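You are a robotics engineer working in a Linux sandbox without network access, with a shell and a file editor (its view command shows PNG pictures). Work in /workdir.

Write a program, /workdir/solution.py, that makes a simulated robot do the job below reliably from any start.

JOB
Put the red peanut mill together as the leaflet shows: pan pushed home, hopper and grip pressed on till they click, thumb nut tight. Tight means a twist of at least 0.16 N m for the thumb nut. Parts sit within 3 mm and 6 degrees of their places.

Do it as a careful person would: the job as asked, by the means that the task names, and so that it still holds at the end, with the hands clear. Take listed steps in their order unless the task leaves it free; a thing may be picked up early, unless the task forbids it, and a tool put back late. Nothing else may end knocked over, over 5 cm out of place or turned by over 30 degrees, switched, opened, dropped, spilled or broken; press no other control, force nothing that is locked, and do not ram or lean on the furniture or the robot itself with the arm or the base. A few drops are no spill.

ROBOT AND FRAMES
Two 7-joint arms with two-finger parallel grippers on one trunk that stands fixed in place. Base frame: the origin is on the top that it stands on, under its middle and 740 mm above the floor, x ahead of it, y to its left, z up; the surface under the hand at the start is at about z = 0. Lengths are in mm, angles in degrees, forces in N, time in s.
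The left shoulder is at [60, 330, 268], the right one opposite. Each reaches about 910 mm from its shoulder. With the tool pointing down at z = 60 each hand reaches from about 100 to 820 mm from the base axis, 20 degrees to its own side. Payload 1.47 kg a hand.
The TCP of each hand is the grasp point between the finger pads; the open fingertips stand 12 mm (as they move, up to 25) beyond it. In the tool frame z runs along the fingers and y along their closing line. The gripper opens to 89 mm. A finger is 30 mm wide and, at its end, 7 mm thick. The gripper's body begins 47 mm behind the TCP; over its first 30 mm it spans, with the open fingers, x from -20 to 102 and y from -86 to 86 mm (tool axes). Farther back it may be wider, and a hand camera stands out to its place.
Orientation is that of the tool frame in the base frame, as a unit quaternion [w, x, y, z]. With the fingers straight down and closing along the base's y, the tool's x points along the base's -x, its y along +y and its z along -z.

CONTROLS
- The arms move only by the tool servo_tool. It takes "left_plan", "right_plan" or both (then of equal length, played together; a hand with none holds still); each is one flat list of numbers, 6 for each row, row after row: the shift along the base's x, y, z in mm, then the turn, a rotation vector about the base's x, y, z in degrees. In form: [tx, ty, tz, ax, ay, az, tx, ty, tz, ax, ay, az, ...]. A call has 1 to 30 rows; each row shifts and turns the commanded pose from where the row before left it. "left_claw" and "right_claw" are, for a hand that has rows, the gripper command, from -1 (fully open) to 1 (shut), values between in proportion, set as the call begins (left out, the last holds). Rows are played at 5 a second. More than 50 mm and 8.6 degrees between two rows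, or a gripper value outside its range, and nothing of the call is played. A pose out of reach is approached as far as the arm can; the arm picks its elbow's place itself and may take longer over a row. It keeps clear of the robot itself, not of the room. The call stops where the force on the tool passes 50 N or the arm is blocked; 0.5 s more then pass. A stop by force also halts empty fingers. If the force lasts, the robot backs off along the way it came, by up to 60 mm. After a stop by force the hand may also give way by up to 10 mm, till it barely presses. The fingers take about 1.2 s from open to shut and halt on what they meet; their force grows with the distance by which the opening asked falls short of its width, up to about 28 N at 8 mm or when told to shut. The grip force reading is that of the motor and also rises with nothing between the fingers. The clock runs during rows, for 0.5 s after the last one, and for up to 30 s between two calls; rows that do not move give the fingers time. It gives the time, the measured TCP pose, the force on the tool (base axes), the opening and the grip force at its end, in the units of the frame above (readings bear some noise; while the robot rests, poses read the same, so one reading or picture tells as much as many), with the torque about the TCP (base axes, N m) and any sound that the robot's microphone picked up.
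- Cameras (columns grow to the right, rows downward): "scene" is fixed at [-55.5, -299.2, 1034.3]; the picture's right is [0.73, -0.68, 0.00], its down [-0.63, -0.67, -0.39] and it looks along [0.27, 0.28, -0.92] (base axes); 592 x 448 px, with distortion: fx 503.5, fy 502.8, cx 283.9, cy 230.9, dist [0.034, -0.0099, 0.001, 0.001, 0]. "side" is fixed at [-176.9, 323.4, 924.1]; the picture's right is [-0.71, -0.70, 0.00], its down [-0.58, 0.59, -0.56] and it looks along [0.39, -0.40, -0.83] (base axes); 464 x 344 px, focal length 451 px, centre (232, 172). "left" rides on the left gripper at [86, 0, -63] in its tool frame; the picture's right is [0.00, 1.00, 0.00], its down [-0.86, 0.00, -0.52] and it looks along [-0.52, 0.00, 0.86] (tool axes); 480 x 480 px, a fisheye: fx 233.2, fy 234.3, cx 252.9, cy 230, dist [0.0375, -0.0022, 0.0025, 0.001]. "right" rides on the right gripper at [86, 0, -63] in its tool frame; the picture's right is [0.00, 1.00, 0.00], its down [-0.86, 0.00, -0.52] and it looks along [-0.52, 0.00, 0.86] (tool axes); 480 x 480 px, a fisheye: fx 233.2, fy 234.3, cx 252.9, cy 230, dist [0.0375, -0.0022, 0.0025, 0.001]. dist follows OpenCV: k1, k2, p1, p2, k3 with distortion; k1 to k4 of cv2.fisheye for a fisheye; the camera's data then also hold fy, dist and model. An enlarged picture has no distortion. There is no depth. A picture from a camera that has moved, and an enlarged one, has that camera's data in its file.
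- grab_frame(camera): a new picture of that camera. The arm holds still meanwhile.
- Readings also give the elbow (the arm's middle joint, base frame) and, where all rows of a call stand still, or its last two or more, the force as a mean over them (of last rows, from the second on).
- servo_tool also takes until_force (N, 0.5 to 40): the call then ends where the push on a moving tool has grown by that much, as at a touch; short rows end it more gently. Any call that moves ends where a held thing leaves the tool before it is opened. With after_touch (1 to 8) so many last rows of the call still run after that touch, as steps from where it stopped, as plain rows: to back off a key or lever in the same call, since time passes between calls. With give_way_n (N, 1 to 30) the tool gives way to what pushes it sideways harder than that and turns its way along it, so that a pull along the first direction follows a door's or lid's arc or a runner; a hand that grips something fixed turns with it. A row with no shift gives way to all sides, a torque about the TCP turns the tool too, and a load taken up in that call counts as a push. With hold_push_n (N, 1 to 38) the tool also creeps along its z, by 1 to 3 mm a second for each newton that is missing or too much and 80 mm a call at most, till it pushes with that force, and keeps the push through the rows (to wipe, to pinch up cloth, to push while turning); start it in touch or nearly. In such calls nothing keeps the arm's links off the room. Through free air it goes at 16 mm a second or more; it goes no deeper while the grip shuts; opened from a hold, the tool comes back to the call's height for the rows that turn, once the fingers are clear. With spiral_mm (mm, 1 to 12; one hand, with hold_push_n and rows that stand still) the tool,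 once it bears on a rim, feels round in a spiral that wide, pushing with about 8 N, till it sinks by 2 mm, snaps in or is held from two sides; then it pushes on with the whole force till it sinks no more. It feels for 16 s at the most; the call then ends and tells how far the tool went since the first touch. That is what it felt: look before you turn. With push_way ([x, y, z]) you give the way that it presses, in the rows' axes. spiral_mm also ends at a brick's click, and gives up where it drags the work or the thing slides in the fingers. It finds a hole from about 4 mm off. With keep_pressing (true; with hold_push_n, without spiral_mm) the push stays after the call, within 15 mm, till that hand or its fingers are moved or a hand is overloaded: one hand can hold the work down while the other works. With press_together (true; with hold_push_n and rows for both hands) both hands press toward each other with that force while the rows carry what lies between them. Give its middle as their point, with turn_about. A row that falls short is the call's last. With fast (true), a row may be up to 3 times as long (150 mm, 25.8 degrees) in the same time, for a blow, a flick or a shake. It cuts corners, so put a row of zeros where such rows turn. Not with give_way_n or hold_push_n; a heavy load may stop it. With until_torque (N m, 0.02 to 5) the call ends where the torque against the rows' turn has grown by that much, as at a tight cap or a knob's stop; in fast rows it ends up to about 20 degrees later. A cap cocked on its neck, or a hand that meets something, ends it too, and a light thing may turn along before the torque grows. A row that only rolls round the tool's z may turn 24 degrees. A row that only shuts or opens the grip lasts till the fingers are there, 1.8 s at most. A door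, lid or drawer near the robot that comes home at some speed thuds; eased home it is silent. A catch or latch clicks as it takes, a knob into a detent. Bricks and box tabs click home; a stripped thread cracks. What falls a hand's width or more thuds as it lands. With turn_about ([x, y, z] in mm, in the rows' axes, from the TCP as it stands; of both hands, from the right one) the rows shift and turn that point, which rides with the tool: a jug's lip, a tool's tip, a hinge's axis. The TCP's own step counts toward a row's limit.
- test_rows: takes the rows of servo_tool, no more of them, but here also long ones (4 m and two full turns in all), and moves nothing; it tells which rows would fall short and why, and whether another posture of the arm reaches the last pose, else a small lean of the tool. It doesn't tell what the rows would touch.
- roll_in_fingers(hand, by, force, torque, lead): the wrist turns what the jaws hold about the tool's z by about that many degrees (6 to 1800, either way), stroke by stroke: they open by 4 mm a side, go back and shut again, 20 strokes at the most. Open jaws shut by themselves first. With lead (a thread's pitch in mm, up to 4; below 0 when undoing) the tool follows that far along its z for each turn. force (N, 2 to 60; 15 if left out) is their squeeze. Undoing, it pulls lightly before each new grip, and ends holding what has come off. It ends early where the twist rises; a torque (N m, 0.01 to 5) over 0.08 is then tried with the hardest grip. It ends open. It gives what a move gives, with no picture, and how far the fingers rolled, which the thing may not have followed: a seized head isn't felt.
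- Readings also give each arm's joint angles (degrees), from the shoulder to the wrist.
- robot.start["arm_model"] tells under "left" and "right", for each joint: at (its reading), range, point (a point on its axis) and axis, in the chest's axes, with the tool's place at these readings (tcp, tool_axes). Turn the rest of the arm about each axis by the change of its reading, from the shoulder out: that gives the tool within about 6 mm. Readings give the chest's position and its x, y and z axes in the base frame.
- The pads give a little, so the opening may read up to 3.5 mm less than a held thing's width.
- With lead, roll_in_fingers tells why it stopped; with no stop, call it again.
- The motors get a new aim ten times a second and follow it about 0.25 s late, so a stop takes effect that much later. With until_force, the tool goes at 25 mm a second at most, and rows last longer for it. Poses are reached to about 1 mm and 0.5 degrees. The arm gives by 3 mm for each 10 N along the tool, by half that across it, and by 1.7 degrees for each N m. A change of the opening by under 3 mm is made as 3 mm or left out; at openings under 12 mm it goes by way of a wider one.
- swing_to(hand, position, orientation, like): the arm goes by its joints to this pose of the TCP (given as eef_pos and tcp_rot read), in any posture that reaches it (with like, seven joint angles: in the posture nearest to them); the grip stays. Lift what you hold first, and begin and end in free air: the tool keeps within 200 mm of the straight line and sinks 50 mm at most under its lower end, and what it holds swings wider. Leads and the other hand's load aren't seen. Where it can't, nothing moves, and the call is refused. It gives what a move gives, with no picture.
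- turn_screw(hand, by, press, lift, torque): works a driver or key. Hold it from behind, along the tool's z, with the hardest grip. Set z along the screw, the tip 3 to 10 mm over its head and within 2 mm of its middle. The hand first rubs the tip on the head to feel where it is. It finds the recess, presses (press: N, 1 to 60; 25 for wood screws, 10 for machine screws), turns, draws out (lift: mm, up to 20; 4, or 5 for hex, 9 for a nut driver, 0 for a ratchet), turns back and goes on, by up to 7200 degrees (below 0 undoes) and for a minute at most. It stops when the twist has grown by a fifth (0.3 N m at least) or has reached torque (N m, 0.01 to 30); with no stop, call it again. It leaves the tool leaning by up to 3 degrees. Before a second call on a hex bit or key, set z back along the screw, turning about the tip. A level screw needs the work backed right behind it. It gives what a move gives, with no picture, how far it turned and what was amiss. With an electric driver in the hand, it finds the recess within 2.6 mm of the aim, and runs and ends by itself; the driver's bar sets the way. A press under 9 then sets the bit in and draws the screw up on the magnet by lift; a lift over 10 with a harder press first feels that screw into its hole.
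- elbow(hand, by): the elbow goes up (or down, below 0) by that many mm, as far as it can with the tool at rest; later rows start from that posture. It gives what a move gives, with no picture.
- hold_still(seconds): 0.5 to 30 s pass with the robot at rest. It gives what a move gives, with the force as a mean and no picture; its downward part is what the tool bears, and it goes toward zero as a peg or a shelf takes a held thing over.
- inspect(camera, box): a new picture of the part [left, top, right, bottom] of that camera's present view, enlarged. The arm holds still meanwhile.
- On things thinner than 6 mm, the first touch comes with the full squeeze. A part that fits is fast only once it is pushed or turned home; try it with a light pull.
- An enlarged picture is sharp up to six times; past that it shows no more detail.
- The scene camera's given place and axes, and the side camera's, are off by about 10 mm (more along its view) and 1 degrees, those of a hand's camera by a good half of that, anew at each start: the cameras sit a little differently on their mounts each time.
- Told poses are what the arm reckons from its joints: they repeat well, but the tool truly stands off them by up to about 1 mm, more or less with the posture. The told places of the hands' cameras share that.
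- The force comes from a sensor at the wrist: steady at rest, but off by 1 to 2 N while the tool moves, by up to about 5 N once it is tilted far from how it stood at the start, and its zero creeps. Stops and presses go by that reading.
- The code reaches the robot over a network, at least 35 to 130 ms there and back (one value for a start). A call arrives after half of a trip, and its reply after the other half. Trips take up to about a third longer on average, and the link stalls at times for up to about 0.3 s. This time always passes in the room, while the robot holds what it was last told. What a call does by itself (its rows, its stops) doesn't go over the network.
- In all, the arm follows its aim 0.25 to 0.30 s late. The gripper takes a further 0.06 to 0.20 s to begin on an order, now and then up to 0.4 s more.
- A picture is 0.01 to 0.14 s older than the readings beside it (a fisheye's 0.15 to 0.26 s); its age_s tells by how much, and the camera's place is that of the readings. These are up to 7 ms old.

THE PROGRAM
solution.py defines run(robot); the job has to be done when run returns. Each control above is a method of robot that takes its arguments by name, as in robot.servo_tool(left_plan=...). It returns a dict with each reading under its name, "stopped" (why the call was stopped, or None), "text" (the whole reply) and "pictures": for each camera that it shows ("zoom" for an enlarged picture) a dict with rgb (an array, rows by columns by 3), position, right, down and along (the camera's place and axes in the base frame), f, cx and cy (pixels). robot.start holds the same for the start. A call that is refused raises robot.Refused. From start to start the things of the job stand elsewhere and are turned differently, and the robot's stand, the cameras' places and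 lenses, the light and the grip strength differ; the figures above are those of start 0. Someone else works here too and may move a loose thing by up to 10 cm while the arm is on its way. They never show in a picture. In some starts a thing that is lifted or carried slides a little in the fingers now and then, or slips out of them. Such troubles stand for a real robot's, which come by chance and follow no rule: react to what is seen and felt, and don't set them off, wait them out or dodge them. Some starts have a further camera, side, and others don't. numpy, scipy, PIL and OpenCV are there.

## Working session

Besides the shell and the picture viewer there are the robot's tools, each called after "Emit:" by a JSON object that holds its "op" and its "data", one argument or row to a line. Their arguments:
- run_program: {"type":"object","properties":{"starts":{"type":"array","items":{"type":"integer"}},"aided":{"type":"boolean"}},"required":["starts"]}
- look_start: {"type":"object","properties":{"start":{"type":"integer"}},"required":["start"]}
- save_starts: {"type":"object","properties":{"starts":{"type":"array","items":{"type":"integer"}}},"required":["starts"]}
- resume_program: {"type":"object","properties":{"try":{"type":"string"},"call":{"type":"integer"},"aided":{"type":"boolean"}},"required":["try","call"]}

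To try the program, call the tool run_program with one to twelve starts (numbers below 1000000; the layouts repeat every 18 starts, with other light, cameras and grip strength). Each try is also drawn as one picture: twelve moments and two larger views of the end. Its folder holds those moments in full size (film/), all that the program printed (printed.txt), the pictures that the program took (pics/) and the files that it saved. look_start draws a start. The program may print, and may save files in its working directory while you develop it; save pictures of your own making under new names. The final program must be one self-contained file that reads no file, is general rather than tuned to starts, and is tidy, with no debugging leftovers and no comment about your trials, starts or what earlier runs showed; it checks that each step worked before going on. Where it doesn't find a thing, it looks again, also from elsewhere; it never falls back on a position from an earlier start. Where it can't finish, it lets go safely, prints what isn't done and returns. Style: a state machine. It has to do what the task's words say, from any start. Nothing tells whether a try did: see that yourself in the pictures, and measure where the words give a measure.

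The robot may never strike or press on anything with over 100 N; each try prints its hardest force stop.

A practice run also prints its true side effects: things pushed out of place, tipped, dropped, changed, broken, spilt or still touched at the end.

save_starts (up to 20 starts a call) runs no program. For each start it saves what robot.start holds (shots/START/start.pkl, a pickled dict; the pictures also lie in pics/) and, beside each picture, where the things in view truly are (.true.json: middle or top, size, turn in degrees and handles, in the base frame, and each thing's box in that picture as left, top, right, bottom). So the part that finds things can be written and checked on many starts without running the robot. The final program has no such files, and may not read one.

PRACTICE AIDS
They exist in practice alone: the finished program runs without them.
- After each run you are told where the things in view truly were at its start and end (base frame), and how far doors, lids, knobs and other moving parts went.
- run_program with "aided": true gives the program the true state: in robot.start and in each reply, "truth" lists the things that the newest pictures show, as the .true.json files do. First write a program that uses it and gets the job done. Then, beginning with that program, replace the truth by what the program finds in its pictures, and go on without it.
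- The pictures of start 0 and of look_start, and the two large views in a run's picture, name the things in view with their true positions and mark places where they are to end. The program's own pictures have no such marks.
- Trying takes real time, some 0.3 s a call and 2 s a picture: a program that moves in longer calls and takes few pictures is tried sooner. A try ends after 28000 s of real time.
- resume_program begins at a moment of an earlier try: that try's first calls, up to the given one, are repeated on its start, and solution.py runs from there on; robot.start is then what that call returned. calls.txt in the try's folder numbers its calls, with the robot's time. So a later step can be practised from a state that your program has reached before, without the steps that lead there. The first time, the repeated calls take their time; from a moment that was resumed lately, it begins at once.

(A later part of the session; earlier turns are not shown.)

```bash
cd /workdir; cat src/h_scout.py src/e_space.py; sed -n 1,91p src/b2_models.py
```

```text
# ---------------------------------------------------------------- moving and looking

# The middles of the overviews on the left hand's side, and of those farther out where a part may roll.
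PATCHES = ((400, 110), (140, 110), (150, 370), (400, 370))
OUTSKIRTS = ((560, 400), (330, 520))


class Scout:
    """Moves the arms through free air and looks at things."""

    def __init__(self, rig, world):
        self.rig, self.world = rig, world
        self.load = dict.fromkeys(HANDS)

    def balls(self, hand):
        balls = gripper_balls(self.rig.opening(hand))
        if self.load[hand]:
            name, grasp, _ = self.load[hand]
            balls = np.vstack([balls, carried(inv(grasp), body_balls(BODIES[name]))[0]])
        return balls

    def arm_balls(self, hand):
        return whole_arm(self.rig.arms[hand], self.rig.joints(hand))[0]

    def travel(self, hand, posture):
        """Swings to a posture; tells whether there was a way."""
        router = Router(self.rig.arms[hand], self.world.hazards(), self.balls(hand), self.arm_balls(other(hand)))
        refused = []
        while len(refused) < 3 and (route := router.route(self.rig.joints(hand), posture, refused)):
            taken = len(list(itertools.takewhile(lambda stop: self.rig.swing(hand, stop), route)))
            if taken >= len(route) - 1:
                return taken == len(route)
            refused.append(route[taken])
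        return False

    def aim(self, hand, point, distances, slants, dislike=None, shun=None):
        """Points the camera at a point; slant is the line of sight's angle from the vertical.

        dislike gives a cost for each camera place; shun are spheres that the arm has to leave room for.
        """
        arm, mount, things = self.rig.arms[hand], self.rig.mounts[hand], self.world.hazards()
        sight = unit(mount[:3, :3] @ (0, -0.3, 1))
        tools = np.array([pose(point) @ tool_down((0, 0, 0), yaw, slant - angle(sight, EZ)) @
                          pose(-mount[:3, 3] - distance * sight)
                          for yaw in range(0, 360, 20) for slant in slants for distance in distances])
        tools = tools[room_among(things, carried(tools, self.balls(hand))) > 20]
        if not len(tools):
            return False
        costs, postures = reach(arm, tools[:, None], things)
        others = self.arm_balls(other(hand))
        others = others if shun is None else np.vstack([others, shun])
        costs[room_between(whole_arm(arm, postures), others) < 25] = np.inf
        eyes = (tools @ mount)[:, :3, 3]
        line = point + np.linspace(0.25, 1, 16)[:, None] * (eyes - point)[:, None]
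        line = np.concatenate([line, np.full((*line.shape[:2], 1), 6.0)], 2)
        screens = [(body, at) for body, at in things if body is not PARTS_LAYER]
        costs += 3 * (room_among(screens, line) < 0) + 3 * (room_between(line, others) < -10)
        costs += np.abs(postures - self.rig.joints(hand)).max(1) / 400 + (dislike(eyes) if dislike else 0)
        return any(self.travel(hand, postures[i]) for i in np.argsort(costs)[:5] if np.isfinite(costs[i]))

    def retire(self, hand):
        """Takes an arm out to its own side."""
        return self.aim(hand, np.array([330, 400 * side(hand), 0.0]), [380, 440], (0, 12))

    def make_room(self, hand):
        """Takes the other arm aside, if need be after this one has got out of its way."""
        return self.retire(other(hand)) or (self.retire(hand) and self.retire(other(hand)))

    def lookout(self, point):
        """The hand that is to look at a point; the other arm goes aside if it is near."""
        hand = HANDS[int(point[1] < 0)]
        hand = other(hand) if self.load[hand] else hand
        if np.linalg.norm((self.arm_balls(other(hand))[7:, :2] - point[:2]), axis=1).min() < 280:
            self.make_room(hand)
        return hand

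    def overview(self, hand, x, y):
        """A view of a patch of the table with the tool's pose, if the hand can get there."""
        point = np.array([x, y, 0.0])
        if not self.aim(hand, point, [400], (-8, 0, 8, 16), lambda eyes: np.hypot(*(eyes - point)[:, :2].T) / 150):
            return []
        return [(hand, self.rig.tool(hand), self.rig.look(hand, point, 220))]

    def sweep(self, patches=PATCHES):
        """Overviews of the bench."""
        for hand in HANDS + HANDS[:1]:
            if abs(self.rig.tool(hand)[1, 3]) < 300:
                self.retire(hand)
        shots = []
        for hand in HANDS:
            shots += [shot for x, y in patches for shot in self.overview(hand, x, y * side(hand))]
        return shots

    def views_round(self, point):
        """Overviews of the surroundings of a point."""
        hand = self.lookout(point)
        return [view for aside in (-60, 60) for _, _, view in self.overview(hand, point[0], point[1] + aside)]

    def calibrate(self, hand):
        """Finds out how the camera truly sits on the hand, from the mill as seen from several sides."""
        sightings = []
        for bearing, slant in ((0, 45), (-70, 40), (70, 40), (180, 8)):
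            point = apply(self.world.mill, (0, -15, 60))
            wanted = turn(EZ, bearing + 90 * side(hand))[:2, 0]
            if self.aim(hand, point, [270, 320], [slant], lambda eyes: -8 * unit((eyes - point)[:, :2]) @ wanted):
                view = self.rig.look(hand, point, 115)
                fit = Fit(self.world.assembly(), self.world.mill, [view], (9, 9, 9, 0.8, 0.8, 2))
                if fit.score > 0.3:
                    sightings.append((self.rig.tool(hand), fit))
        self.retire(hand)
        if len(sightings) < 3:
            raise Trouble(f"the {hand} camera didn't see the mill from enough sides")
        mount, mill, miss = solve_mount(sightings, self.rig.mounts[hand], self.world.mill)
        if miss > 1.5:
            raise Trouble(f"the {hand} camera's views of the mill don't agree")
        self.rig.mounts[hand], self.world.mill = mount, mill

    def close_views(self, point, radius, front=(0, 0, 0)):
        """Two views of a point from different sides, and from its front if it has one."""
        views, hand = [], self.lookout(point)

        def dislike(eyes):
            lines = unit((eyes - point) * (1, 1, 0))
            alike = sum(6 * np.abs(lines[:, :2] @ unit((view.eye - point)[:2]) + 0.3) for view in views)
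            return alike + (eyes - point)[:, 2] / 60 + 8 * np.maximum(0, 0.3 - lines @ front)

        for _ in range(2):
            if self.aim(hand, point, [215, 260, 310], [22, 35], dislike):
                views.append(self.rig.look(hand, point, radius))
        return views

    def examine(self, name, guess, again=True):
        """Notes where a loose part lies if a close look finds it near the guess; tells whether it did."""
        self.world.loose.pop(name, None)
        body, point, things = BODIES[name], apply(guess, BODIES[name].centre), self.world.things(name)
        views = self.close_views(point, body.radius + 25)
        heights = body.lowest(guess) // 8 * 8 + np.array([-8, 0, 8, 16])
        chart = Chart(views, heights[heights >= 0], around(point, 90))
        guesses = [guess] + [fit.pose for fit in find_part(name, chart, self.world, 1, True)]
        fit = best_fit(body, guesses, views, (2, 2, 2, 7, 7, 4), things)
        for _ in range(3 if fit.score > 0.15 else 0):
            tilted = [fit.pose @ turn(axis, 16, body.centre) for axis in (EX, -EX, EY, -EY)]
            alike = lookalikes(name, fit.pose, views, things)
            rival = best_fit(body, tilted + alike, views, (2, 2, 2, 6, 6, 4), things)
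            if not rival.beats(fit, 0.015):
                break
            fit = rival
        if fit.score > 0.35 and np.linalg.norm(apply(fit.pose, body.centre) - point) > 22:
            return again and self.examine(name, fit.pose, False)
        clear = fit.score > (0.4 if len(fit.scores) > 1 else 0.5) and min(fit.scores) > 0.3 and fit.weakest > 0.2
        if clear and not shows_through(body, fit.pose, views, self.world.mounted(name)):
            same_way_up = name != "hopper" or fit.pose[:3, 2] @ guess[:3, 2] > -0.3
            self.world.loose[name] = fit.pose if same_way_up else fit.pose @ turned_over(name)
        return name in self.world.loose

    def locate(self, name, chart, count=4, tumbled=True):
        """Looks closely at the places where the chart seems to show the part; tells whether it was at one."""
        visited = []
        for fit in find_part(name, chart, self.world, count, tumbled):
            point = apply(fit.pose, BODIES[name].centre)
            if len(visited) < count and all(np.linalg.norm(point - each) > 20 for each in visited):
                visited.append(point)
                if self.examine(name, fit.pose):
                    return True
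        return False


# ---------------------------------------------------------------- keeping clear

def fill(x0, x1, y0, y1, z0, z1, radius, margin):
    """Rows of a centre and a radius: spheres that fill a box, and a margin round it."""
    rows = [np.linspace(a + 0.8 * radius, b - 0.8 * radius, 1 + int(np.ceil((b - a - 1.6 * radius) / 1.4 / radius)))
            if b - a > 2 * radius else [(a + b) / 2] for a, b in ((x0, x1), (y0, y1), (z0, z1))]
    return np.array([(*centre, radius + margin) for centre in itertools.product(*rows)])


PAD_BALLS = np.vstack([fill(-15, 15, 0, 7, -9, 0, 3.5, 0.3), fill(-15, 15, 0, 12.5, -38, -7, 6.25, 0.5)])
SHELL_BALLS = np.vstack([fill(-24, 28, -52, 52, -72, -47, 9, 2), fill(-32, 34, -54, 54, -160, -68, 22, 3),
                         fill(73, 110, -13, 13, -102, -63, 10, 4), fill(35, 75, -12, 12, -130, -95, 14, 3),
                         fill(-57, -30, -25, 25, -125, -80, 13.5, 3), fill(-38, 38, -52, 52, -185, -145, 25, 3)])
HULL_BALLS = np.array([(0, 25, -5, 38), (0, -25, -5, 38), (0, 50, -60, 42), (0, -50, -60, 42), (0, 0, -115, 66),
                       (88, 0, -84, 34), (-42, 0, -102, 36), (0, 0, -165, 54)], float)


def pad_balls(opening):
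    pad = PAD_BALLS + (0, opening / 2, fingertip(opening), 0)
    return np.vstack([pad, pad * (1, -1, 1, 1)])


def shell_balls(opening):
    """The gripper behind its pads."""
    knuckle = [np.interp(opening, (0, 44, 89), values) for values in ((0, 0, 0), (39, 58, 74), (-42, -52, -68))]
    links = np.c_[np.linspace((0, opening / 2 + 15, fingertip(opening) - 40), knuckle, 4), np.full(4, 15.0)]
    return np.vstack([links, links * (1, -1, 1, 1), SHELL_BALLS])


def gripper_balls(opening):
    return np.vstack([pad_balls(opening), shell_balls(opening)])


@functools.cache
def body_balls(body):
    balls = fill(*np.ravel([body.low, body.high], "F"), 5.5, 1)
    return balls[body.distance(balls[:, :3]) < 2]


def carried(poses, balls):
    """The spheres at each of the poses."""
    poses = np.reshape(poses, (-1, 4, 4))
    centres = balls[:, :3] @ poses[:, :3, :3].transpose(0, 2, 1) + poses[:, None, :3, 3]
    return np.concatenate([centres, np.broadcast_to(balls[:, 3:], (len(poses), len(balls), 1))], 2)


def room_among(things, balls, most=25.0):
    """For each set of spheres, how far it is from the things (body, pose), up to a limit."""
    centres, radii = balls[..., :3].reshape(-1, 3), balls[..., 3].ravel()
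    room = np.full(len(radii), float(most))
    for group in (np.flatnonzero(radii <= 18), np.flatnonzero(radii > 18)):
        if len(group):
            points, size = centres[group], radii[group]
            limit = size.max() + most
            low, high = points.min(0) - limit, points.max(0) + limit
            for body, at in things:
                middle, half = apply(at, body.centre), np.abs(at[:3, :3]) @ (body.high - body.centre)
                if np.all((middle + half > low) & (middle - half < high)):
                    room[group] = np.minimum(room[group], body.distance(apply(inv(at), points), limit) - size)
    return room.reshape(balls.shape[:2]).min(1)


def room_between(balls, others):
    """For each set of spheres, how far it is from the other spheres."""
    others = others if others.ndim == 3 else others[None]
    apart = np.linalg.norm(balls[:, :, None, :3] - others[:, None, :, :3], axis=3)
    return (apart - balls[:, :, None, 3] - others[:, None, :, 3]).min((1, 2))


def whole_arm(arm, q):
    tools, links = arm.balls(q)
    return np.concatenate([links, carried(tools, HULL_BALLS)], 1)


def arm_room(arm, q, things):
    """How far the links are from the things, and the wrist and hand from the upper arm and the other shoulder."""
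    balls = whole_arm(arm, q)
    return np.min([room_among(things, balls[:, 3:11]), room_between(balls[:, 8:], balls[:, :3]) + 12,
                   room_between(balls[:, 8:], balls[:, :1] * (1, -1, 1, 1)) - 10], 0)


def reach(arm, ways, things):
    """For each way (poses that the tool goes through) the least strain, and the posture to begin it in."""
    costs, firsts = np.full(len(ways), np.inf), np.zeros((len(ways), 7))
    wrists = ways[:, :, :3, 3] - arm.WRIST * ways[:, :, :3, 2]
    near = np.flatnonzero(np.linalg.norm(wrists - arm.points[0], axis=2).max(1) < 720)
    if not len(near):
        return costs, firsts
    index, first = arm.postures(ways[near, 0])
    index, q, cost = near[index], first, np.zeros(len(first))
    for station in range(ways.shape[1]):
        if not len(q):
            return costs, firsts
        q, reached = arm.solve(ways[index, station], q, 8)
        room, freedom = arm_room(arm, q, things), arm.freedom(q) if ways.shape[1] > 1 else 1
        cost = np.maximum(cost, arm.strain(q) + np.maximum(0, 20 - room) / 15 + np.maximum(0, 0.3 - freedom) * 20)
        good = reached & (arm.margin(q) > 4) & (room > 3) & (freedom > 0.14)
        index, first, q, cost = index[good], first[good], q[good], cost[good]
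    order = np.argsort(-cost)
    costs[index[order]], firsts[index[order]] = cost[order], first[order]
    return costs, firsts


class Router:
    """Finds swings that take an arm from one posture to another, clear of the things and the other arm."""

    SCATTER = (40, 25, 30, 25, 45, 40, 45)

    def __init__(self, arm, things, balls, other):
        self.arm, self.things, self.balls, self.other = arm, things, balls, other
        self.random = np.random.default_rng()

    def room(self, q):
        hand = room_among(self.things, carried(self.arm.chain(q)[0], self.balls))
        apart = room_between(whole_arm(self.arm, q), self.other)
        return np.min([hand, arm_room(self.arm, q, self.things) + 8, apart], 0)

    def clear(self, a, b):
        """Whether the swing keeps its distance; near its ends it needs no more than they have."""
        for spacing in (12.0, 1.5):
            q = np.linspace(a, b, 3 + int(np.abs(b - a).max() / spacing))
            room, tcp = self.room(q), self.arm.chain(q)[0][:, :3, 3]
            needed = [room[end] - 2 + 0.12 * np.linalg.norm(tcp - tcp[end], axis=1) for end in (0, -1)]
            if np.any(room < np.minimum(np.minimum(*needed), 16)):
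                return False
        return True

    def raised(self, q, heights):
        tool = self.arm.chain(q)[0][0]
        higher, reached = self.arm.solve(np.array([shift(z=h) @ tool for h in heights]), q, 16, 0.3)
        return [each for each in higher[reached & (self.room(higher) > 12)] if self.clear(q, each)]

    def pieces(self, a, b):
        """The swing cut into pieces that neither sag nor stray far from a straight line."""
        tcp = self.arm.chain(np.linspace(a, b, 13))[0][:, :3, 3]
        stray = np.linalg.norm(np.cross(tcp - tcp[0], unit(tcp[-1] - tcp[0])), axis=1).max()
        if stray < 120 and tcp[:, 2].min() > min(tcp[0, 2], tcp[-1, 2]) - 25 and np.abs(b - a).max() < 170:
            return [b]
        return self.pieces(a, (a + b) / 2) + self.pieces((a + b) / 2, b)

    def explore(self, starts, goals):
        """A chain of postures from one of the starts to one of the goals, by trees that grow from both ends."""
        trees = [[q] for q in starts], [[q] for q in goals]
        for attempt in range(900):
            growing, facing = trees[attempt % 2], trees[1 - attempt % 2]
            target = self.random.normal(starts[0] + self.random.random() * (goals[0] - starts[0]), self.SCATTER)
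            branch = min(growing, key=lambda branch: np.linalg.norm(branch[-1] - target))
            steps = np.linspace(1, 0.2, 5)[:, None] * np.clip(target - branch[-1], -60, 60) + branch[-1]
            steps = steps[(self.room(steps) > 18) & (self.arm.margin(steps) > 3) &
                          (self.arm.chain(steps)[0][:, 2, 3] < 600)]
            if len(steps) and self.clear(branch[-1], steps[0]):
                growing.append(branch + [steps[0]])
                partner = min(facing, key=lambda branch: np.linalg.norm(branch[-1] - steps[0]))
                if self.clear(steps[0], partner[-1]):
                    return (growing[-1] + partner[::-1])[::1 - 2 * (attempt % 2)]
        return []

    def shortened(self, chain):
        """The chain without the postures that can be passed by."""
        last = next(i for i in range(len(chain) - 1, 0, -1) if i == 1 or self.clear(chain[0], chain[i]))
        return chain[:1] + (self.shortened(chain[last:]) if last < len(chain) - 1 else chain[-1:])

    def chains(self, start, goal):
        """Lists of postures from the start to the goal, the plainest first."""
        yield [start, goal]
        ups, downs = (self.raised(q, (50, 110, 190, 280)) for q in (start, goal))
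        pairs = itertools.product([[]] + [[q] for q in ups], [[]] + [[q] for q in downs])
        lifts = sorted((a + b for a, b in pairs), key=lambda way: sum(self.arm.chain(q)[0][0, 2, 3] for q in way))
        yield from ([start, *lift, goal] for lift in lifts[1:])
        found = (self.explore([start, *ups], [goal, *downs]) for _ in range(3))
        found = [self.shortened([start, *chain, goal]) for chain in itertools.takewhile(len, found)]
        yield from sorted(found, key=lambda chain: np.linalg.norm(np.diff(chain, axis=0), axis=1).sum())

    def route(self, start, goal, refused):
        """The postures to swing to in turn, none of them near a refused one; it is empty if there is no way."""
        for chain in self.chains(start, goal):
            if all(self.clear(*leg) for leg in itertools.pairwise(chain)):
                stops = [q for leg in itertools.pairwise(chain) for q in self.pieces(*leg)]
                if all(np.abs(stop - each).max() > 15 for stop in stops[:-1] for each in refused):
                    return stops
        return []

# ---------------------------------------------------------------- the mill, its parts and its surroundings
# A part's origin is on its underside, on its axis. The mill's front is its -y.

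BOARD_TOP = 8.0
ROD_TOP = 164.5
CRANK_THROW = 75.0


def mill_body():
    plate = np.vstack([arc(14, a, a + 90, c) for a, c in
                       ((0, (48, 41)), (90, (-48, 41)), (180, (-48, -81)), (270, (48, -81)))])
    wall = np.array([(27.3, 36), (27.3, -33), (30.3, -40), (39, -40), (39, 43)])
    outlets = [arc(4.5, centre=c, count=20) for c in arc(14.5, count=4)]
    socket = np.vstack([arc(33, 10.1, 169.9, count=20), arc(26.1, 167.2, 12.8, count=20)])
    return Body([Prism([plate], 0, 10), Prism([np.vstack([wall, wall[::-1] * (-1, 1)])], 10, 54),
                 Prism([rectangle(-39, 39, -40, 43)] + outlets, 54, 62),
                 Prism([socket], 62, 74), Prism([-socket], 62, 74),
                 Lathe([(0, 62), (3, 62), (3, ROD_TOP - 1), (2, ROD_TOP), (0, ROD_TOP)])], 2.5)


def pan_body():
    outer = [(-26, 0), (26, 0), (26, 72), (23, 75), (-23, 75), (-26, 72)]
    return Body([Prism([outer, rectangle(-23.1, 23.1, 3, 71)], 4, 36), Prism([outer], 0, 4),
                 block(-7, 7, -30, 0, 9, 35)], 2.0)


def auger_body():
    return Body([Lathe([(3.3, 0), (16.2, 0), (17.2, 1), (17.2, 4), (9.4, 24), (9.4, 81.3), (3.3, 81.3)]),
                 Lathe([(3.3, 81), (6.6, 81), (6.6, 91), (3.3, 91)], edges=False),
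                 Lathe([(4, 28), (15.3, 28), (15.3, 55), (4, 55)], edges=False)])


def crank_body():
    outline = np.vstack([arc(14.5, 28.9, 331.1, count=30), arc(11, -140.5, 140.5, (CRANK_THROW, 0), count=28)])
    return Body([Prism([outline, rectangle(-6.8, 6.8, -6.8, 6.8)], 0, 10),
                 Lathe([(0, 10), (4, 10), (4, 24.8), (2.8, 26), (0, 26)], (CRANK_THROW, 0))])


RING = Body([Lathe([(18, 0), (24.5, 0), (25.5, 1), (25.5, 22.8), (24.3, 24), (21.4, 24)])])
LUGS = Body([block(25.3, 33.6, -5, 5, 0, 11.2), block(-33.6, -25.3, -5, 5, 0, 11.2)], 1.0)

BODIES = {
    "mill": mill_body(),
    "pan": pan_body(),
    "burr": Body(RING.shapes + [block(24, 33.6, -5, 5, 0, 11.2), block(-33.6, -24, -5, 5, 0, 11.2)]),
    "auger": auger_body(),
    "hopper": Body([Lathe([(25.9, 0), (29.5, 0), (29.5, 56), (25.9, 56)])], 2.0),
    "cover": Body([Lathe([(10, 0), (24.4, 0), (25.4, 1), (25.4, 7), (29.5, 7), (29.5, 16.5), (28, 18), (10, 18)])]),
    "crank": crank_body(),
    "nut": Body([Lathe([(3.3, 0), (9, 0), (9, 4), (13.4, 4), (13.4, 15), (3.3, 15)])], 1.0),
    "grip": Body([Lathe([(0, 17), (4.3, 17), (4.3, 0), (12, 0), (12, 18), (14.5, 24), (14.5, 30.5), (13.6, 33.2),
                         (12, 35.2), (9.6, 36.6), (6, 38), (0, 38)])], 1.0),
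    "board": Body([block(-310, 310, -140, 140, 0, BOARD_TOP)], 12.0),
    "fittings": Body([block(125, 135, 30, 80, BOARD_TOP, 16), block(175, 185, 30, 80, BOARD_TOP, 16),
                      Lathe([(0, BOARD_TOP), (2.8, BOARD_TOP), (2.8, 24), (0, 24)], (215, -70))]),
    "leaflet": Body([Prism([[(0, 0), (193, 0), (150, 263), (146, 265)]], -210, 210)], 12.0),
}

# The square at the auger's top, which takes the crank.
SQUARE = Body([block(-6.5, 6.5, -6.5, 6.5, 81.3, 89.8), block(-5.3, 5.3, -5.3, 5.3, 89, 91)], 0.6)

# The table, the robot's stand and the feet of its arms with the room that it leaves round them, in the base frame.
TABLE = Body([block(-90, 900, -900, 900, -40, 0, False)])
STAND = Body([Lathe([(0, 0), (52, 0), (52, 50), (36, 76), (24, 100), (0, 100)]), block(-115, 80, -27, 27, 100, 121),
              Lathe([(0, 120), (20, 120), (24, 300), (45, 700), (0, 700)], (-14, 0))], 4.0)
FOOT = Body([Lathe([(0, 0), (66, 0), (66, 320), (0, 320)])], 4.0)
FEET = np.array([(60, 330, 0), (60, -330, 0)], float)

# Where each part belongs, in the mill's frame.
SEATS = {"mill": shift(), "pan": shift(0, -39, 10), "burr": shift(z=62), "auger": shift(z=62), "hopper": shift(z=74),
         "cover": shift(z=123), "crank": shift(z=143.3), "nut": shift(z=154), "grip": shift(CRANK_THROW, 0, 154)}


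# ---------------------------------------------------------------- the gripper, in the tool's frame

FULL_OPENING = 88.8
FINGER = Body([block(-15.5, 15.5, 0.3, 7.5, -38, 0.3, False), block(-12, 12, 6, 13, -50, -7, False),
               block(-15, 15, 3, 45, -85, -38, False)])
PALM = Body([block(-26, 33, -56, 56, -150, -44, False)])


def fingertip(opening):
    """How far the fingertips stand beyond the TCP."""
    return float(np.sqrt(54.7 ** 2 - (opening / 2 - 9.4) ** 2) - 30)


def gripper_screens(tool, opening):
    finger = shift(0, opening / 2, fingertip(opening))
    return [(FINGER, tool @ finger), (FINGER, tool @ turn(EZ, 180) @ finger), (PALM, tool)]
```

```bash
cd /workdir; for s in 86 91; do echo == $s; grep -n "auger" runs/043_start$s/log.txt | cut -c1-200 | head -40; awk '/auger insert/,/hopper pick/' runs/043_start$s/log.txt | cut -c1-260 | head -70; done
```

```text
== 86
9:   examine 93 auger [0.47, 0.63] w0.43 n216 [ 174.1 -189.3   45.3] tilt 0 yaw -0 
46:210 auger pick (sim 346, real 364)
48:   confirm 217 auger [0.48] w0.42 n111 [-1.2  0.3  0. ] [0.2 0.4 0. ] 
49:   confirm 220 auger [0.45] w0.35 n105 [ 0.4 -1.   0.1] [-0.8  0.1  0. ] 
51:224 auger carry (sim 381, real 396)
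53:   measure 231 auger [0.45, 0.5] w0.42 n230 [ 1.3 -0.3  0.9] [-1.1  1.7 -0. ] [0.49/927 [-0.2  0.3 -0.8]] [0.54/789 [-0.1  0.  -0.1]]
54:231 auger insert (sim 389, real 406)
55:   measure 235 auger [0.47, 0.51] w0.41 n213 [ 0.5  0.  -0.6] [-0.5  0.6 -0. ] [0.49/902 [-0.2 -0.3 -0.9]] [0.54/402 [-0.4  0.  -0.1]]
56:   measure 239 auger [0.5, 0.55] w0.46 n210 [-0.1 -0.   0.4] [ 0.1 -0.1 -0. ] [0.48/909 [ 0.1 -0.5 -1. ]] [0.53/402 [-0.3 -0.1 -0.2]]
58:   measure 252 auger [0.53, 0.48] w0.41 n210 [-0.4  0.5 -0.4] [ 0.1 -0.2  0.1] [0.44/821 [ 0.  -0.1 -0.4]] [0.54/627 [ 0.1 -0.5 -0.3]]
61:   measure 258 auger [0.5, 0.47] w0.39 n208 [ 0.9  0.3 -0. ] [ 0.3 -0.3 -0. ] [0.44/840 [-0.1 -0.  -0.5]] [0.54/627 [-0.2  0.1 -0.1]]
63:   measure 264 auger [0.49, 0.52] w0.45 n210 [-0.4 -0.2  0.2] [-0.1 -0.1  0. ] [0.45/814 [ 0.1  0.  -0.4]] [0.55/624 [ 0.2 -0.4 -0.3]]
65:   measure 270 auger [0.5, 0.49] w0.44 n209 [ 0.5  0.5 -0.3] [ 0.3 -0.4  0. ] [0.45/806 [-0.1 -0.1 -0.3]] [0.55/624 [ 0.1 -0.3 -0.3]]
68:   measure 276 auger [0.51, 0.49] w0.40 n207 [1.2 0.3 0.1] [ 0.4 -0.8 -0. ] [0.45/811 [-0.1 -0.3 -0.4]] [0.55/611 [-0.2  0.1 -0.1]]
70:  PRINT auger, insert: it wouldn't go in
72:279 auger recover (sim 426, real 466)
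73:281 auger carry (sim 429, real 469)
75:   measure 288 auger [0.48, 0.45] w0.43 n230 [0.1 0.5 0.6] [-0.5 -2.5  0.2] [0.49/934 [ 0.5  0.2 -0.6]] [0.51/790 [ 0.  -0.2  0.3]]
76:288 auger insert (sim 436, real 479)
77:   measure 292 auger [0.46, 0.5] w0.39 n236 [ 0.2 -0.4 -0.9] [-0.1  0.5 -0. ] [0.48/862 [ 0.5 -0.3 -0.5]] [0.55/352 [0.2 0.3 0.3]]
78:   measure 296 auger [0.5, 0.51] w0.40 n232 [-0.1  0.1  0.1] [0. 0. 0.] [0.48/857 [ 0.3  0.3 -0.7]] [0.56/352 [-0.1  0.4  0.5]]
81:   measure 310 auger [0.52, 0.51] w0.45 n210 [-0.5  0.5  0.2] [0.  0.4 0.1] [0.46/784 [ 0.4 -0.5 -0.2]] [0.56/683 [-0.2 -0.8  0.8]]
84:   measure 317 auger [0.51, 0.5] w0.44 n218 [-0.2  0.3 -0.1] [0.1 0.2 0. ] [0.47/783 [ 1.   0.2 -0.2]] [0.56/631 [ 0.1 -0.5  0.9]]
86:   measure 323 auger [0.56, 0.53] w0.47 n213 [ 1.1 -0.   0.4] [ 0.1 -3.6 -0. ] [0.47/787 [ 0.7 -0.   0.2]] [0.56/633 [ 0.1 -0.5  0.8]]
87:   measure 327 auger [0.51, 0.57] w0.49 n206 [2.5 0.  0.1] [ 0.1 -2.4  0. ] [0.48/762 [ 0.6  0.1 -0.2]] [0.55/636 [ 0.  -0.3  0.9]]
88:   measure 331 auger [0.55, 0.56] w0.51 n207 [ 1.5 -0.1  0.1] [-0.  -1.5  0. ] [0.49/761 [ 0.2  0.1 -0.2]] [0.55/634 [ 0.  -0.3  0.9]]
91:   measure 342 auger [0.49, 0.56] w0.47 n154 [ 0.2 -0.   0.3] [-0.  -0.4 -0. ] [0.53/655 [0.7 0.2 0.6]] [0.54/668 [0.4 0.2 0.2]]
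93:349 auger verify (sim 494, real 560)
94:   verify 352 auger [0.52, 0.46] w0.42 n198 [ 0.1 -0.3  0.1] [-0.3 -0.4  0. ] [0.46/799 [0.3 0.1 0.3]] [0.53/656 [ 0.4 -0.3  0.3]]
209:end 670 sim 1119.9 real 1141 {'auger': 1, 'grip': 1} mill [367.1 -58.6   8. ] 103.0
231 auger insert (sim 389, real 406)
   measure 235 auger [0.47, 0.51] w0.41 n213 [ 0.5  0.  -0.6] [-0.5  0.6 -0. ] [0.49/902 [-0.2 -0.3 -0.9]] [0.54/402 [-0.4  0.  -0.1]]
   measure 239 auger [0.5, 0.55] w0.46 n210 [-0.1 -0.   0.4] [ 0.1 -0.1 -0. ] [0.48/909 [ 0.1 -0.5 -1. ]] [0.53/402 [-0.3 -0.1 -0.2]]
   ease 248 -106.0:0.2 -104.2:0.4 -102.0:0.6 -100.1:0.4 -98.1:1.0 -96.2:0.2 -93.9:0.7 -83.0:0.3/F6,3
   measure 252 auger [0.53, 0.48] w0.41 n210 [-0.4  0.5 -0.4] [ 0.1 -0.2  0.1] [0.44/821 [ 0.  -0.1 -0.4]] [0.54/627 [ 0.1 -0.5 -0.3]]
   > 254 l ['stopped in row 2 (left hand): touch'] p [370.0, -61.5, 234.9] F [-0.5, 1.0, -2.5] w 17.7
   ease 254 -83.6:0.2
   measure 258 auger [0.5, 0.47] w0.39 n208 [ 0.9  0.3 -0. ] [ 0.3 -0.3 -0. ] [0.44/840 [-0.1 -0.  -0.5]] [0.54/627 [-0.2  0.1 -0.1]]
   ease 260 -82.0:0.5/F4,1
   measure 264 auger [0.49, 0.52] w0.45 n210 [-0.4 -0.2  0.2] [-0.1 -0.1  0. ] [0.45/814 [ 0.1  0.  -0.4]] [0.55/624 [ 0.2 -0.4 -0.3]]
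   ease 266 -82.9:0.4/F5,1
   measure 270 auger [0.5, 0.49] w0.44 n209 [ 0.5  0.5 -0.3] [ 0.3 -0.4  0. ] [0.45/806 [-0.1 -0.1 -0.3]] [0.55/624 [ 0.1 -0.3 -0.3]]
   > 272 l ['stopped in row 2 (left hand): touch'] p [370.2, -61.4, 236.9] F [-1.0, 1.5, -2.6] w 17.7
   ease 272 -85.4:0.8
   measure 276 auger [0.51, 0.49] w0.40 n207 [1.2 0.3 0.1] [ 0.4 -0.8 -0. ] [0.45/811 [-0.1 -0.3 -0.4]] [0.55/611 [-0.2  0.1 -0.1]]
   ease 278 -82.6:0.8/F4,3
  PRINT auger, insert: it wouldn't go in
!! TROUBLE
279 auger recover (sim 426, real 466)
281 auger carry (sim 429, real 469)
   begin left cost 0.2 to [ 0.  0. 62.] tilt 0 q [59, 4, -7, 104, 1, 72, -25]
   measure 288 auger [0.48, 0.45] w0.43 n230 [0.1 0.5 0.6] [-0.5 -2.5  0.2] [0.49/934 [ 0.5  0.2 -0.6]] [0.51/790 [ 0.  -0.2  0.3]]
288 auger insert (sim 436, real 479)
   measure 292 auger [0.46, 0.5] w0.39 n236 [ 0.2 -0.4 -0.9] [-0.1  0.5 -0. ] [0.48/862 [ 0.5 -0.3 -0.5]] [0.55/352 [0.2 0.3 0.3]]
   measure 296 auger [0.5, 0.51] w0.40 n232 [-0.1  0.1  0.1] [0. 0. 0.] [0.48/857 [ 0.3  0.3 -0.7]] [0.56/352 [-0.1  0.4  0.5]]
   > 306 l ['stopped in row 4 (left hand): touch'] p [367.8, -60.6, 228.9] F [-0.6, 1.0, -1.7] w 17.7
   ease 306 -105.6:0.3 -103.8:0.2 -102.3:0.3 -100.3:0.1 -97.9:0.1 -96.1:0.2 -93.7:0.4 -81.1:0.8/F3,2 -77.3:1.4
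   measure 310 auger [0.52, 0.51] w0.45 n210 [-0.5  0.5  0.2] [0.  0.4 0.1] [0.46/784 [ 0.4 -0.5 -0.2]] [0.56/683 [-0.2 -0.8  0.8]]
   > 313 l ['stopped in row 3 (left hand): touch'] p [368.7, -62.0, 231.7] F [-0.8, 4.6, -2.0] w 17.7
   ease 313 -80.1:0.7 -80.3:0.7
   measure 317 auger [0.51, 0.5] w0.44 n218 [-0.2  0.3 -0.1] [0.1 0.2 0. ] [0.47/783 [ 1.   0.2 -0.2]] [0.56/631 [ 0.1 -0.5  0.9]]
   ease 319 -82.2:0.6/F6,1
   measure 323 auger [0.56, 0.53] w0.47 n213 [ 1.1 -0.   0.4] [ 0.1 -3.6 -0. ] [0.47/787 [ 0.7 -0.   0.2]] [0.56/633 [ 0.1 -0.5  0.8]]
   measure 327 auger [0.51, 0.57] w0.49 n206 [2.5 0.  0.1] [ 0.1 -2.4  0. ] [0.48/762 [ 0.6  0.1 -0.2]] [0.55/636 [ 0.  -0.3  0.9]]
   measure 331 auger [0.55, 0.56] w0.51 n207 [ 1.5 -0.1  0.1] [-0.  -1.5  0. ] [0.49/761 [ 0.2  0.1 -0.2]] [0.55/634 [ 0.  -0.3  0.9]]
   > 338 l ['stopped in row 3 (left hand): touch'] p [366.8, -57.2, 162.4] F [-0.8, 0.9, 0.0] w 17.7
   ease 338 -80.5:0.3/F-1,3 -64.2:0.3/F-0,2 -49.0:0.5 -31.4:0.7/F1,3 -16.0:0.8/F1,3 -11.3:0.9/F1,1
   measure 342 auger [0.49, 0.56] w0.47 n154 [ 0.2 -0.   0.3] [-0.  -0.4 -0. ] [0.53/655 [0.7 0.2 0.6]] [0.54/668 [0.4 0.2 0.2]]
   ease 347 -6.6:0.6/F2,2 -4.3:0.4/F3,2 -1.6:0.6/F2,2 -1.2:0.5/F4,3
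349 auger verify (sim 494, real 560)
   verify 352 auger [0.52, 0.46] w0.42 n198 [ 0.1 -0.3  0.1] [-0.3 -0.4  0. ] [0.46/799 [0.3 0.1 0.3]] [0.53/656 [ 0.4 -0.3  0.3]]
352 hopper pick (sim 495, real 563)
== 91
9:   examine 93 auger [0.49, 0.64] w0.48 n363 [ 285.6 -303.2   15.8] tilt 90 yaw 84 
44:207 auger pick (sim 347, real 351)
46:   confirm 212 auger [0.57] w0.51 n136 [1.1 0.1 0. ] [ 0.   0.  -0.1] 
47:   confirm 215 auger [0.57] w0.53 n106 [ 0.2 -0.4  0.2] [-0. -0.  0.] 
49:219 auger carry (sim 372, real 373)
51:   measure 227 auger [0.34, 0.62] w0.41 n216 [ 0.5 -0.3 -0.5] [ 0.3 -0.   0.2] [0.55/381 [0.4 0.2 0.2]] [0.48/1114 [-0.1 -1.6  0.2]]
52:227 auger insert (sim 382, real 384)
53:   measure 231 auger [0.53, 0.6] w0.53 n199 [ 0.4 -0.5 -0.6] [-0.5  0.1  0.1] [0.48/374 [0.9 1.1 0.4]] [0.51/765 [ 0.1 -0.7  0.8]]
56:   measure 249 auger [0.6, 0.45] w0.39 n168 [ 0.1 -0.3  2.5] [-0.6 -0.2 -0.1] [0.55/361 [ 0.8  0.5 -0.5]] [0.49/893 [-0.  -0.6  0.1]]
57:   measure 253 auger [0.57, 0.45] w0.43 n193 [-0.4  1.3  0.2] [ 0.9  0.3 -0. ] [0.55/366 [ 0.5  0.5 -0.4]] [0.51/878 [-0.3 -0.5  0.3]]
60:   measure 259 auger [0.57, 0.48] w0.48 n193 [ 0.4 -0.5  0.4] [-0.5 -0.2  0. ] [0.52/347 [ 0.7  0.7 -0.1]] [0.50/878 [-0.2 -0.4  0.3]]
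63:   measure 266 auger [0.59, 0.46] w0.47 n195 [-0.1 -0.4 -0.2] [-0.3 -0.  -0. ] [0.55/359 [ 0.5  0.7 -0.2]] [0.50/881 [-0.2 -0.4  0.3]]
66:   measure 273 auger [0.58, 0.46] w0.48 n195 [ 0.  -0.3  0.4] [-0.3 -0.  -0. ] [0.55/361 [ 0.3  0.6 -0.3]] [0.50/877 [-0.2 -0.5  0.5]]
69:   measure 280 auger [0.55, 0.42] w0.44 n195 [ 0.1  0.  -0.1] [ 0.  -0.1  0. ] [0.56/362 [ 0.8  0.6 -0.1]] [0.50/869 [ 0.1 -0.4  0.4]]
72:  PRINT auger, insert: it wouldn't go in
74:284 auger recover (sim 432, real 461)
75:286 auger carry (sim 437, real 467)
77:   measure 292 auger [0.4, 0.56] w0.43 n199 [ 1.  -1.  -2.5] [ 1.7 -0.7 -0. ] [0.58/329 [ 0.2  1.8 -0. ]] [0.47/1112 [-0.3 -0.2  0.2]]
78:292 auger insert (sim 441, real 473)
79:   measure 296 auger [0.42, 0.6] w0.46 n190 [-0.1 -0.1 -0.3] [1.  0.4 0.1] [0.44/333 [ 0.4  1.1 -0.1]] [0.51/769 [ 0.1 -0.9  0.7]]
80:   measure 300 auger [0.4, 0.59] w0.44 n189 [ 0.  -0.2  0.1] [0.1 0.1 0. ] [0.43/340 [ 1.3  1.5 -0.1]] [0.51/765 [ 0.2 -0.9  0.6]]
83:   measure 314 auger [0.38, 0.59] w0.44 n188 [ 0.1 -0.7  0.3] [-1.6 -0.1 -0. ] [0.44/297 [ 0.7  0.9 -0.1]] [0.50/822 [-0.1 -1.1  0.6]]
84:   measure 318 auger [0.34, 0.6] w0.42 n188 [-0.1 -0.9 -0.3] [-0.5  0.  -0. ] [0.47/301 [0.3 1.2 0.3]] [0.50/823 [-0.2 -0.8  0.6]]
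87:   measure 325 auger [0.41, 0.57] w0.41 n193 [-0.1 -1.2  0.1] [-0.9  0.  -0. ] [0.48/313 [ 0.6  1.1 -0.5]] [0.50/835 [ 0.1 -0.8  0.6]]
90:   measure 331 auger [0.43, 0.57] w0.44 n192 [ 0.  -1.5 -0.1] [-0.9  0.1  0.1] [0.53/310 [ 1.   1.2 -0.5]] [0.50/837 [-0.  -0.7  0.9]]
93:   measure 337 auger [0.44, 0.54] w0.41 n193 [ 0.  -0.8  0.3] [-0.5 -0.1 -0. ] [0.57/308 [ 0.9  1.4 -0.7]] [0.50/840 [-0.  -0.7  0.8]]
96:   measure 343 auger [0.4, 0.47] w0.40 n204 [ 0.9 -4.1  3.2] [-0.4  0.3  0.4] [0.56/307 [ 0.7  1.  -0.3]] [0.50/839 [-0.1 -0.9  0.7]]
98:   measure 347 auger [0.43, 0.49] w0.41 n201 [-0.2  0.1 -0. ] [ 0.1  0.1 -0. ] [0.53/317 [ 0.7  1.1 -0.3]] [0.50/837 [-0.1 -0.8  0.9]]
103:  PRINT auger, insert: it wouldn't go in
105:350 auger recover (sim 489, real 548)
106:352 auger carry (sim 492, real 551)
108:   measure 362 auger [0.33, 0.53] w0.36 n254 [ 20.3  14.5 -10.8] [  7.6 -13.3  -1.6] [0.49/383 [ 0.5 -0.1 -0.2]] [0.52/783 [ 0.2  0.2 -0.6]]
109:  PRINT auger, carry: it has shifted in the fingers
111:362 auger recover (sim 506, real 568)
112:362 auger carry (sim 506, real 568)
114:   measure 370 auger [0.5, 0.32] w0.30 n271 [  7.9 -12.8  -3.7] [-9.8 -6.2 -0. ] [0.51/358 [-0.6 -0.6  0.4]] [0.51/816 [-0.9 -0.2 -0.8]]
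115:370 auger insert (sim 518, real 582)
116:   measure 374 auger [0.52, 0.44] w0.43 n234 [-0.9  0.1  0.6] [-0.7  0.7 -0.2] [0.44/251 [-1.  -0.   0.4]] [0.56/503 [0.9 0.7 0.2]]
117:   measure 378 auger [0.56, 0.43] w0.47 n234 [0.  0.  0.3] [ 0.2 -0.2  0.1] [0.42/250 [-0.3 -0.4  0.2]] [0.55/505 [1.4 0.6 0.1]]
119:   measure 385 auger [0.58, 0.47] w0.48 n236 [-0.3  0.2  0. ] [-0.2  0.2 -0.1] [0.46/251 [-1.  -0.3  0.2]] [0.55/501 [1.2 0.6 0.2]]
227 auger insert (sim 382, real 384)
   measure 231 auger [0.53, 0.6] w0.53 n199 [ 0.4 -0.5 -0.6] [-0.5  0.1  0.1] [0.48/374 [0.9 1.1 0.4]] [0.51/765 [ 0.1 -0.7  0.8]]
   > 245 r ['stopped in row 3 (right hand): touch'] p [316.4, 52.5, 162.1] F [-0.9, -0.6, -0.2] w 18.8
   ease 245 -105.9:0.5 -104.0:0.1 -102.2:0.4 -99.7:0.4 -97.9:0.4 -95.8:0.3 -94.3:0.5 -79.9:0.4 -63.4:0.2 -48.4:0.4/F1,2 -32.4:0.7/F2,4 -16.2:0.8/F1,3 -11.3:0.9
   measure 249 auger [0.6, 0.45] w0.39 n168 [ 0.1 -0.3  2.5] [-0.6 -0.2 -0.1] [0.55/361 [ 0.8  0.5 -0.5]] [0.49/893 [-0.  -0.6  0.1]]
   measure 253 auger [0.57, 0.45] w0.43 n193 [-0.4  1.3  0.2] [ 0.9  0.3 -0. ] [0.55/366 [ 0.5  0.5 -0.4]] [0.51/878 [-0.3 -0.5  0.3]]
   > 255 r ['stopped in row 2 (right hand): touch'] p [316.7, 53.0, 162.3] F [-1.7, -2.4, 0.9] w 18.8
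   ease 255 -14.3:0.1/F1,1
   measure 259 auger [0.57, 0.48] w0.48 n193 [ 0.4 -0.5  0.4] [-0.5 -0.2  0. ] [0.52/347 [ 0.7  0.7 -0.1]] [0.50/878 [-0.2 -0.4  0.3]]
   > 262 r ['stopped in row 3 (right hand): touch'] p [316.8, 52.6, 161.7] F [-1.5, 0.6, -1.3] w 18.8
   ease 262 -16.7:0.6/F2,1 -14.0:0.2/F1,3
   measure 266 auger [0.59, 0.46] w0.47 n195 [-0.1 -0.4 -0.2] [-0.3 -0.  -0. ] [0.55/359 [ 0.5  0.7 -0.2]] [0.50/881 [-0.2 -0.4  0.3]]
   > 269 r ['stopped in row 3 (right hand): touch'] p [316.7, 53.0, 161.9] F [-0.1, 0.2, -1.7] w 18.8
   ease 269 -17.3:0.8/F2,2 -14.0:0.7/F1,3
   measure 273 auger [0.58, 0.46] w0.48 n195 [ 0.  -0.3  0.4] [-0.3 -0.  -0. ] [0.55/361 [ 0.3  0.6 -0.3]] [0.50/877 [-0.2 -0.5  0.5]]
   > 276 r ['stopped in row 3 (right hand): touch'] p [316.8, 53.3, 162.3] F [-0.5, -0.5, -0.3] w 18.8
   ease 276 -17.0:0.7/F3,3 -14.7:0.8/F2,2
   measure 280 auger [0.55, 0.42] w0.44 n195 [ 0.1  0.  -0.1] [ 0.  -0.1  0. ] [0.56/362 [ 0.8  0.6 -0.1]] [0.50/869 [ 0.1 -0.4  0.4]]
   > 283 r ['stopped in row 3 (right hand): touch'] p [316.8, 53.4, 161.1] F [-2.0, -2.0, -0.7] w 18.8
   ease 283 -16.7:0.7/F2,2 -13.4:0.9/F2,2
  PRINT auger, insert: it wouldn't go in
!! TROUBLE
284 auger recover (sim 432, real 461)
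286 auger carry (sim 437, real 467)
   begin right cost 1.8 to [ 0.  0. 62.] tilt 0 q [34, 32, 4, 78, 37, 115, -137]
   measure 292 auger [0.4, 0.56] w0.43 n199 [ 1.  -1.  -2.5] [ 1.7 -0.7 -0. ] [0.58/329 [ 0.2  1.8 -0. ]] [0.47/1112 [-0.3 -0.2  0.2]]
292 auger insert (sim 441, real 473)
   measure 296 auger [0.42, 0.6] w0.46 n190 [-0.1 -0.1 -0.3] [1.  0.4 0.1] [0.44/333 [ 0.4  1.1 -0.1]] [0.51/769 [ 0.1 -0.9  0.7]]
   measure 300 auger [0.4, 0.59] w0.44 n189 [ 0.  -0.2  0.1] [0.1 0.1 0. ] [0.43/340 [ 1.3  1.5 -0.1]] [0.51/765 [ 0.2 -0.9  0.6]]
   > 310 r ['stopped in row 3 (right hand): touch'] p [323.9, 64.0, 227.3] F [-1.1, -0.4, -1.9] w 17.7
   ease 310 -105.4:0.5 -104.4:0.5 -102.2:0.2 -99.4:0.3 -98.4:0.4 -95.9:0.6/F0,2 -94.6:0.3/F1,3 -80.3:0.7/F2,4 -78.0:1.4
   measure 314 auger [0.38, 0.59] w0.44 n188 [ 0.1 -0.7  0.3] [-1.6 -0.1 -0. ] [0.44/297 [ 0.7  0.9 -0.1]] [0.50/822 [-0.1 -1.1  0.6]]
   measure 318 auger [0.34, 0.6] w0.42 n188 [-0.1 -0.9 -0.3] [-0.5  0.  -0. ] [0.47/301 [0.3 1.2 0.3]] [0.50/823 [-0.2 -0.8  0.6]]
   > 321 r ['stopped in row 4 (right hand): touch'] p [323.9, 64.0, 224.4] F [-1.8, -1.8, -1.2] w 17.7
   ease 321 -80.4:0.7 -74.2:0.2
   measure 325 auger [0.41, 0.57] w0.41 n193 [-0.1 -1.2  0.1] [-0.9  0.  -0. ] [0.48/313 [ 0.6  1.1 -0.5]] [0.50/835 [ 0.1 -0.8  0.6]]
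   > 327 r ['stopped in row 3 (right hand): touch'] p [323.9, 63.7, 223.3] F [-2.3, -2.2, -0.9] w 17.7
   ease 327 -72.9:0.5
   measure 331 auger [0.43, 0.57] w0.44 n192 [ 0.  -1.5 -0.1] [-0.9  0.1  0.1] [0.53/310 [ 1.   1.2 -0.5]] [0.50/837 [-0.  -0.7  0.9]]
   > 333 r ['stopped in row 3 (right hand): touch'] p [323.6, 64.2, 220.5] F [-1.7, -2.2, -1.1] w 17.7
   ease 333 -69.6:0.4
   measure 337 auger [0.44, 0.54] w0.41 n193 [ 0.  -0.8  0.3] [-0.5 -0.1 -0. ] [0.57/308 [ 0.9  1.4 -0.7]] [0.50/840 [-0.  -0.7  0.8]]
   > 339 r ['stopped in row 2 (right hand): touch'] p [324.1, 64.3, 223.9] F [-2.3, -2.5, -1.4] w 17.7
   ease 339 -73.1:1.0/F2,2
   measure 343 auger [0.4, 0.47] w0.40 n204 [ 0.9 -4.1  3.2] [-0.4  0.3  0.4] [0.56/307 [ 0.7  1.  -0.3]] [0.50/839 [-0.1 -0.9  0.7]]
   > 344 r ['stopped in row 1 (right hand): touch'] p [324.7, 64.9, 227.4] F [-1.9, -2.5, -1.0] w 17.7
   measure 347 auger [0.43, 0.49] w0.41 n201 [-0.2  0.1 -0. ] [ 0.1  0.1 -0. ] [0.53/317 [ 0.7  1.1 -0.3]] [0.50/837 [-0.1 -0.8  0.9]]
   > 348 r ['stopped in row 1 (right hand): touch'] p [324.8, 64.8, 228.2] F [-2.0, -2.8, 0.6] w 17.7
   > 349 r ['stopped in row 3 (right hand): touch'] p [324.4, 65.1, 228.3] F [-1.7, -1.9, -0.3] w 17.7
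   ease 349 -80.6:4.5
   > 350 r ['stopped in row 2 (right hand): touch'] p [325.3, 64.9, 229.9] F [-2.3, -3.0, -1.4] w 17.7
  PRINT auger, insert: it wouldn't go in
!! TROUBLE
350 auger recover (sim 489, real 548)
352 auger carry (sim 492, real 551)
   begin right cost 2.0 to [ 0.  0. 62.] tilt 0 q [47, -11, -14, 135, 63, 65, -117]
   measure 362 auger [0.33, 0.53] w0.36 n254 [ 20.3  14.5 -10.8] [  7.6 -13.3  -1.6] [0.49/383 [ 0.5 -0.1 -0.2]] [0.52/783 [ 0.2  0.2 -0.6]]
  PRINT auger, carry: it has shifted in the fingers
!! TROUBLE
362 auger recover (sim 506, real 568)
362 auger carry (sim 506, real 568)
   begin right cost 3.3 to [ 0.  0. 62.] tilt 0 q [69, -26, 1, 151, -80, 35, 105]
   measure 370 auger [0.5, 0.32] w0.30 n271 [  7.9 -12.8  -3.7] [-9.8 -6.2 -0. ] [0.51/358 [-0.6 -0.6  0.4]] [0.51/816 [-0.9 -0.2 -0.8]]
370 auger insert (sim 518, real 582)
   measure 374 auger [0.52, 0.44] w0.43 n234 [-0.9  0.1  0.6] [-0.7  0.7 -0.2] [0.44/251 [-1.  -0.   0.4]] [0.56/503 [0.9 0.7 0.2]]
   measure 378 auger [0.56, 0.43] w0.47 n234 [0.  0.  0.3] [ 0.2 -0.2  0.1] [0.42/250 [-0.3 -0.4  0.2]] [0.55/505 [1.4 0.6 0.1]]
   ease 381 -106.8:0.4/F2,1 -106.7:0.4/F6,2
   measure 385 auger [0.58, 0.47] w0.48 n236 [-0.3  0.2  0. ] [-0.2  0.2 -0.1] [0.46/251 [-1.  -0.3  0.2]] [0.55/501 [1.2 0.6 0.2]]
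   ease 387 -106.8:0.3/F4,0
   measure 391 auger [0.59, 0.39] w0.43 n231 [0.5 0.3 0.1] [ 0.7 -0.5  0.1] [0.39/255 [-0.7 -0.9  0.3]] [0.56/501 [1.2 0.5 0.1]]
```

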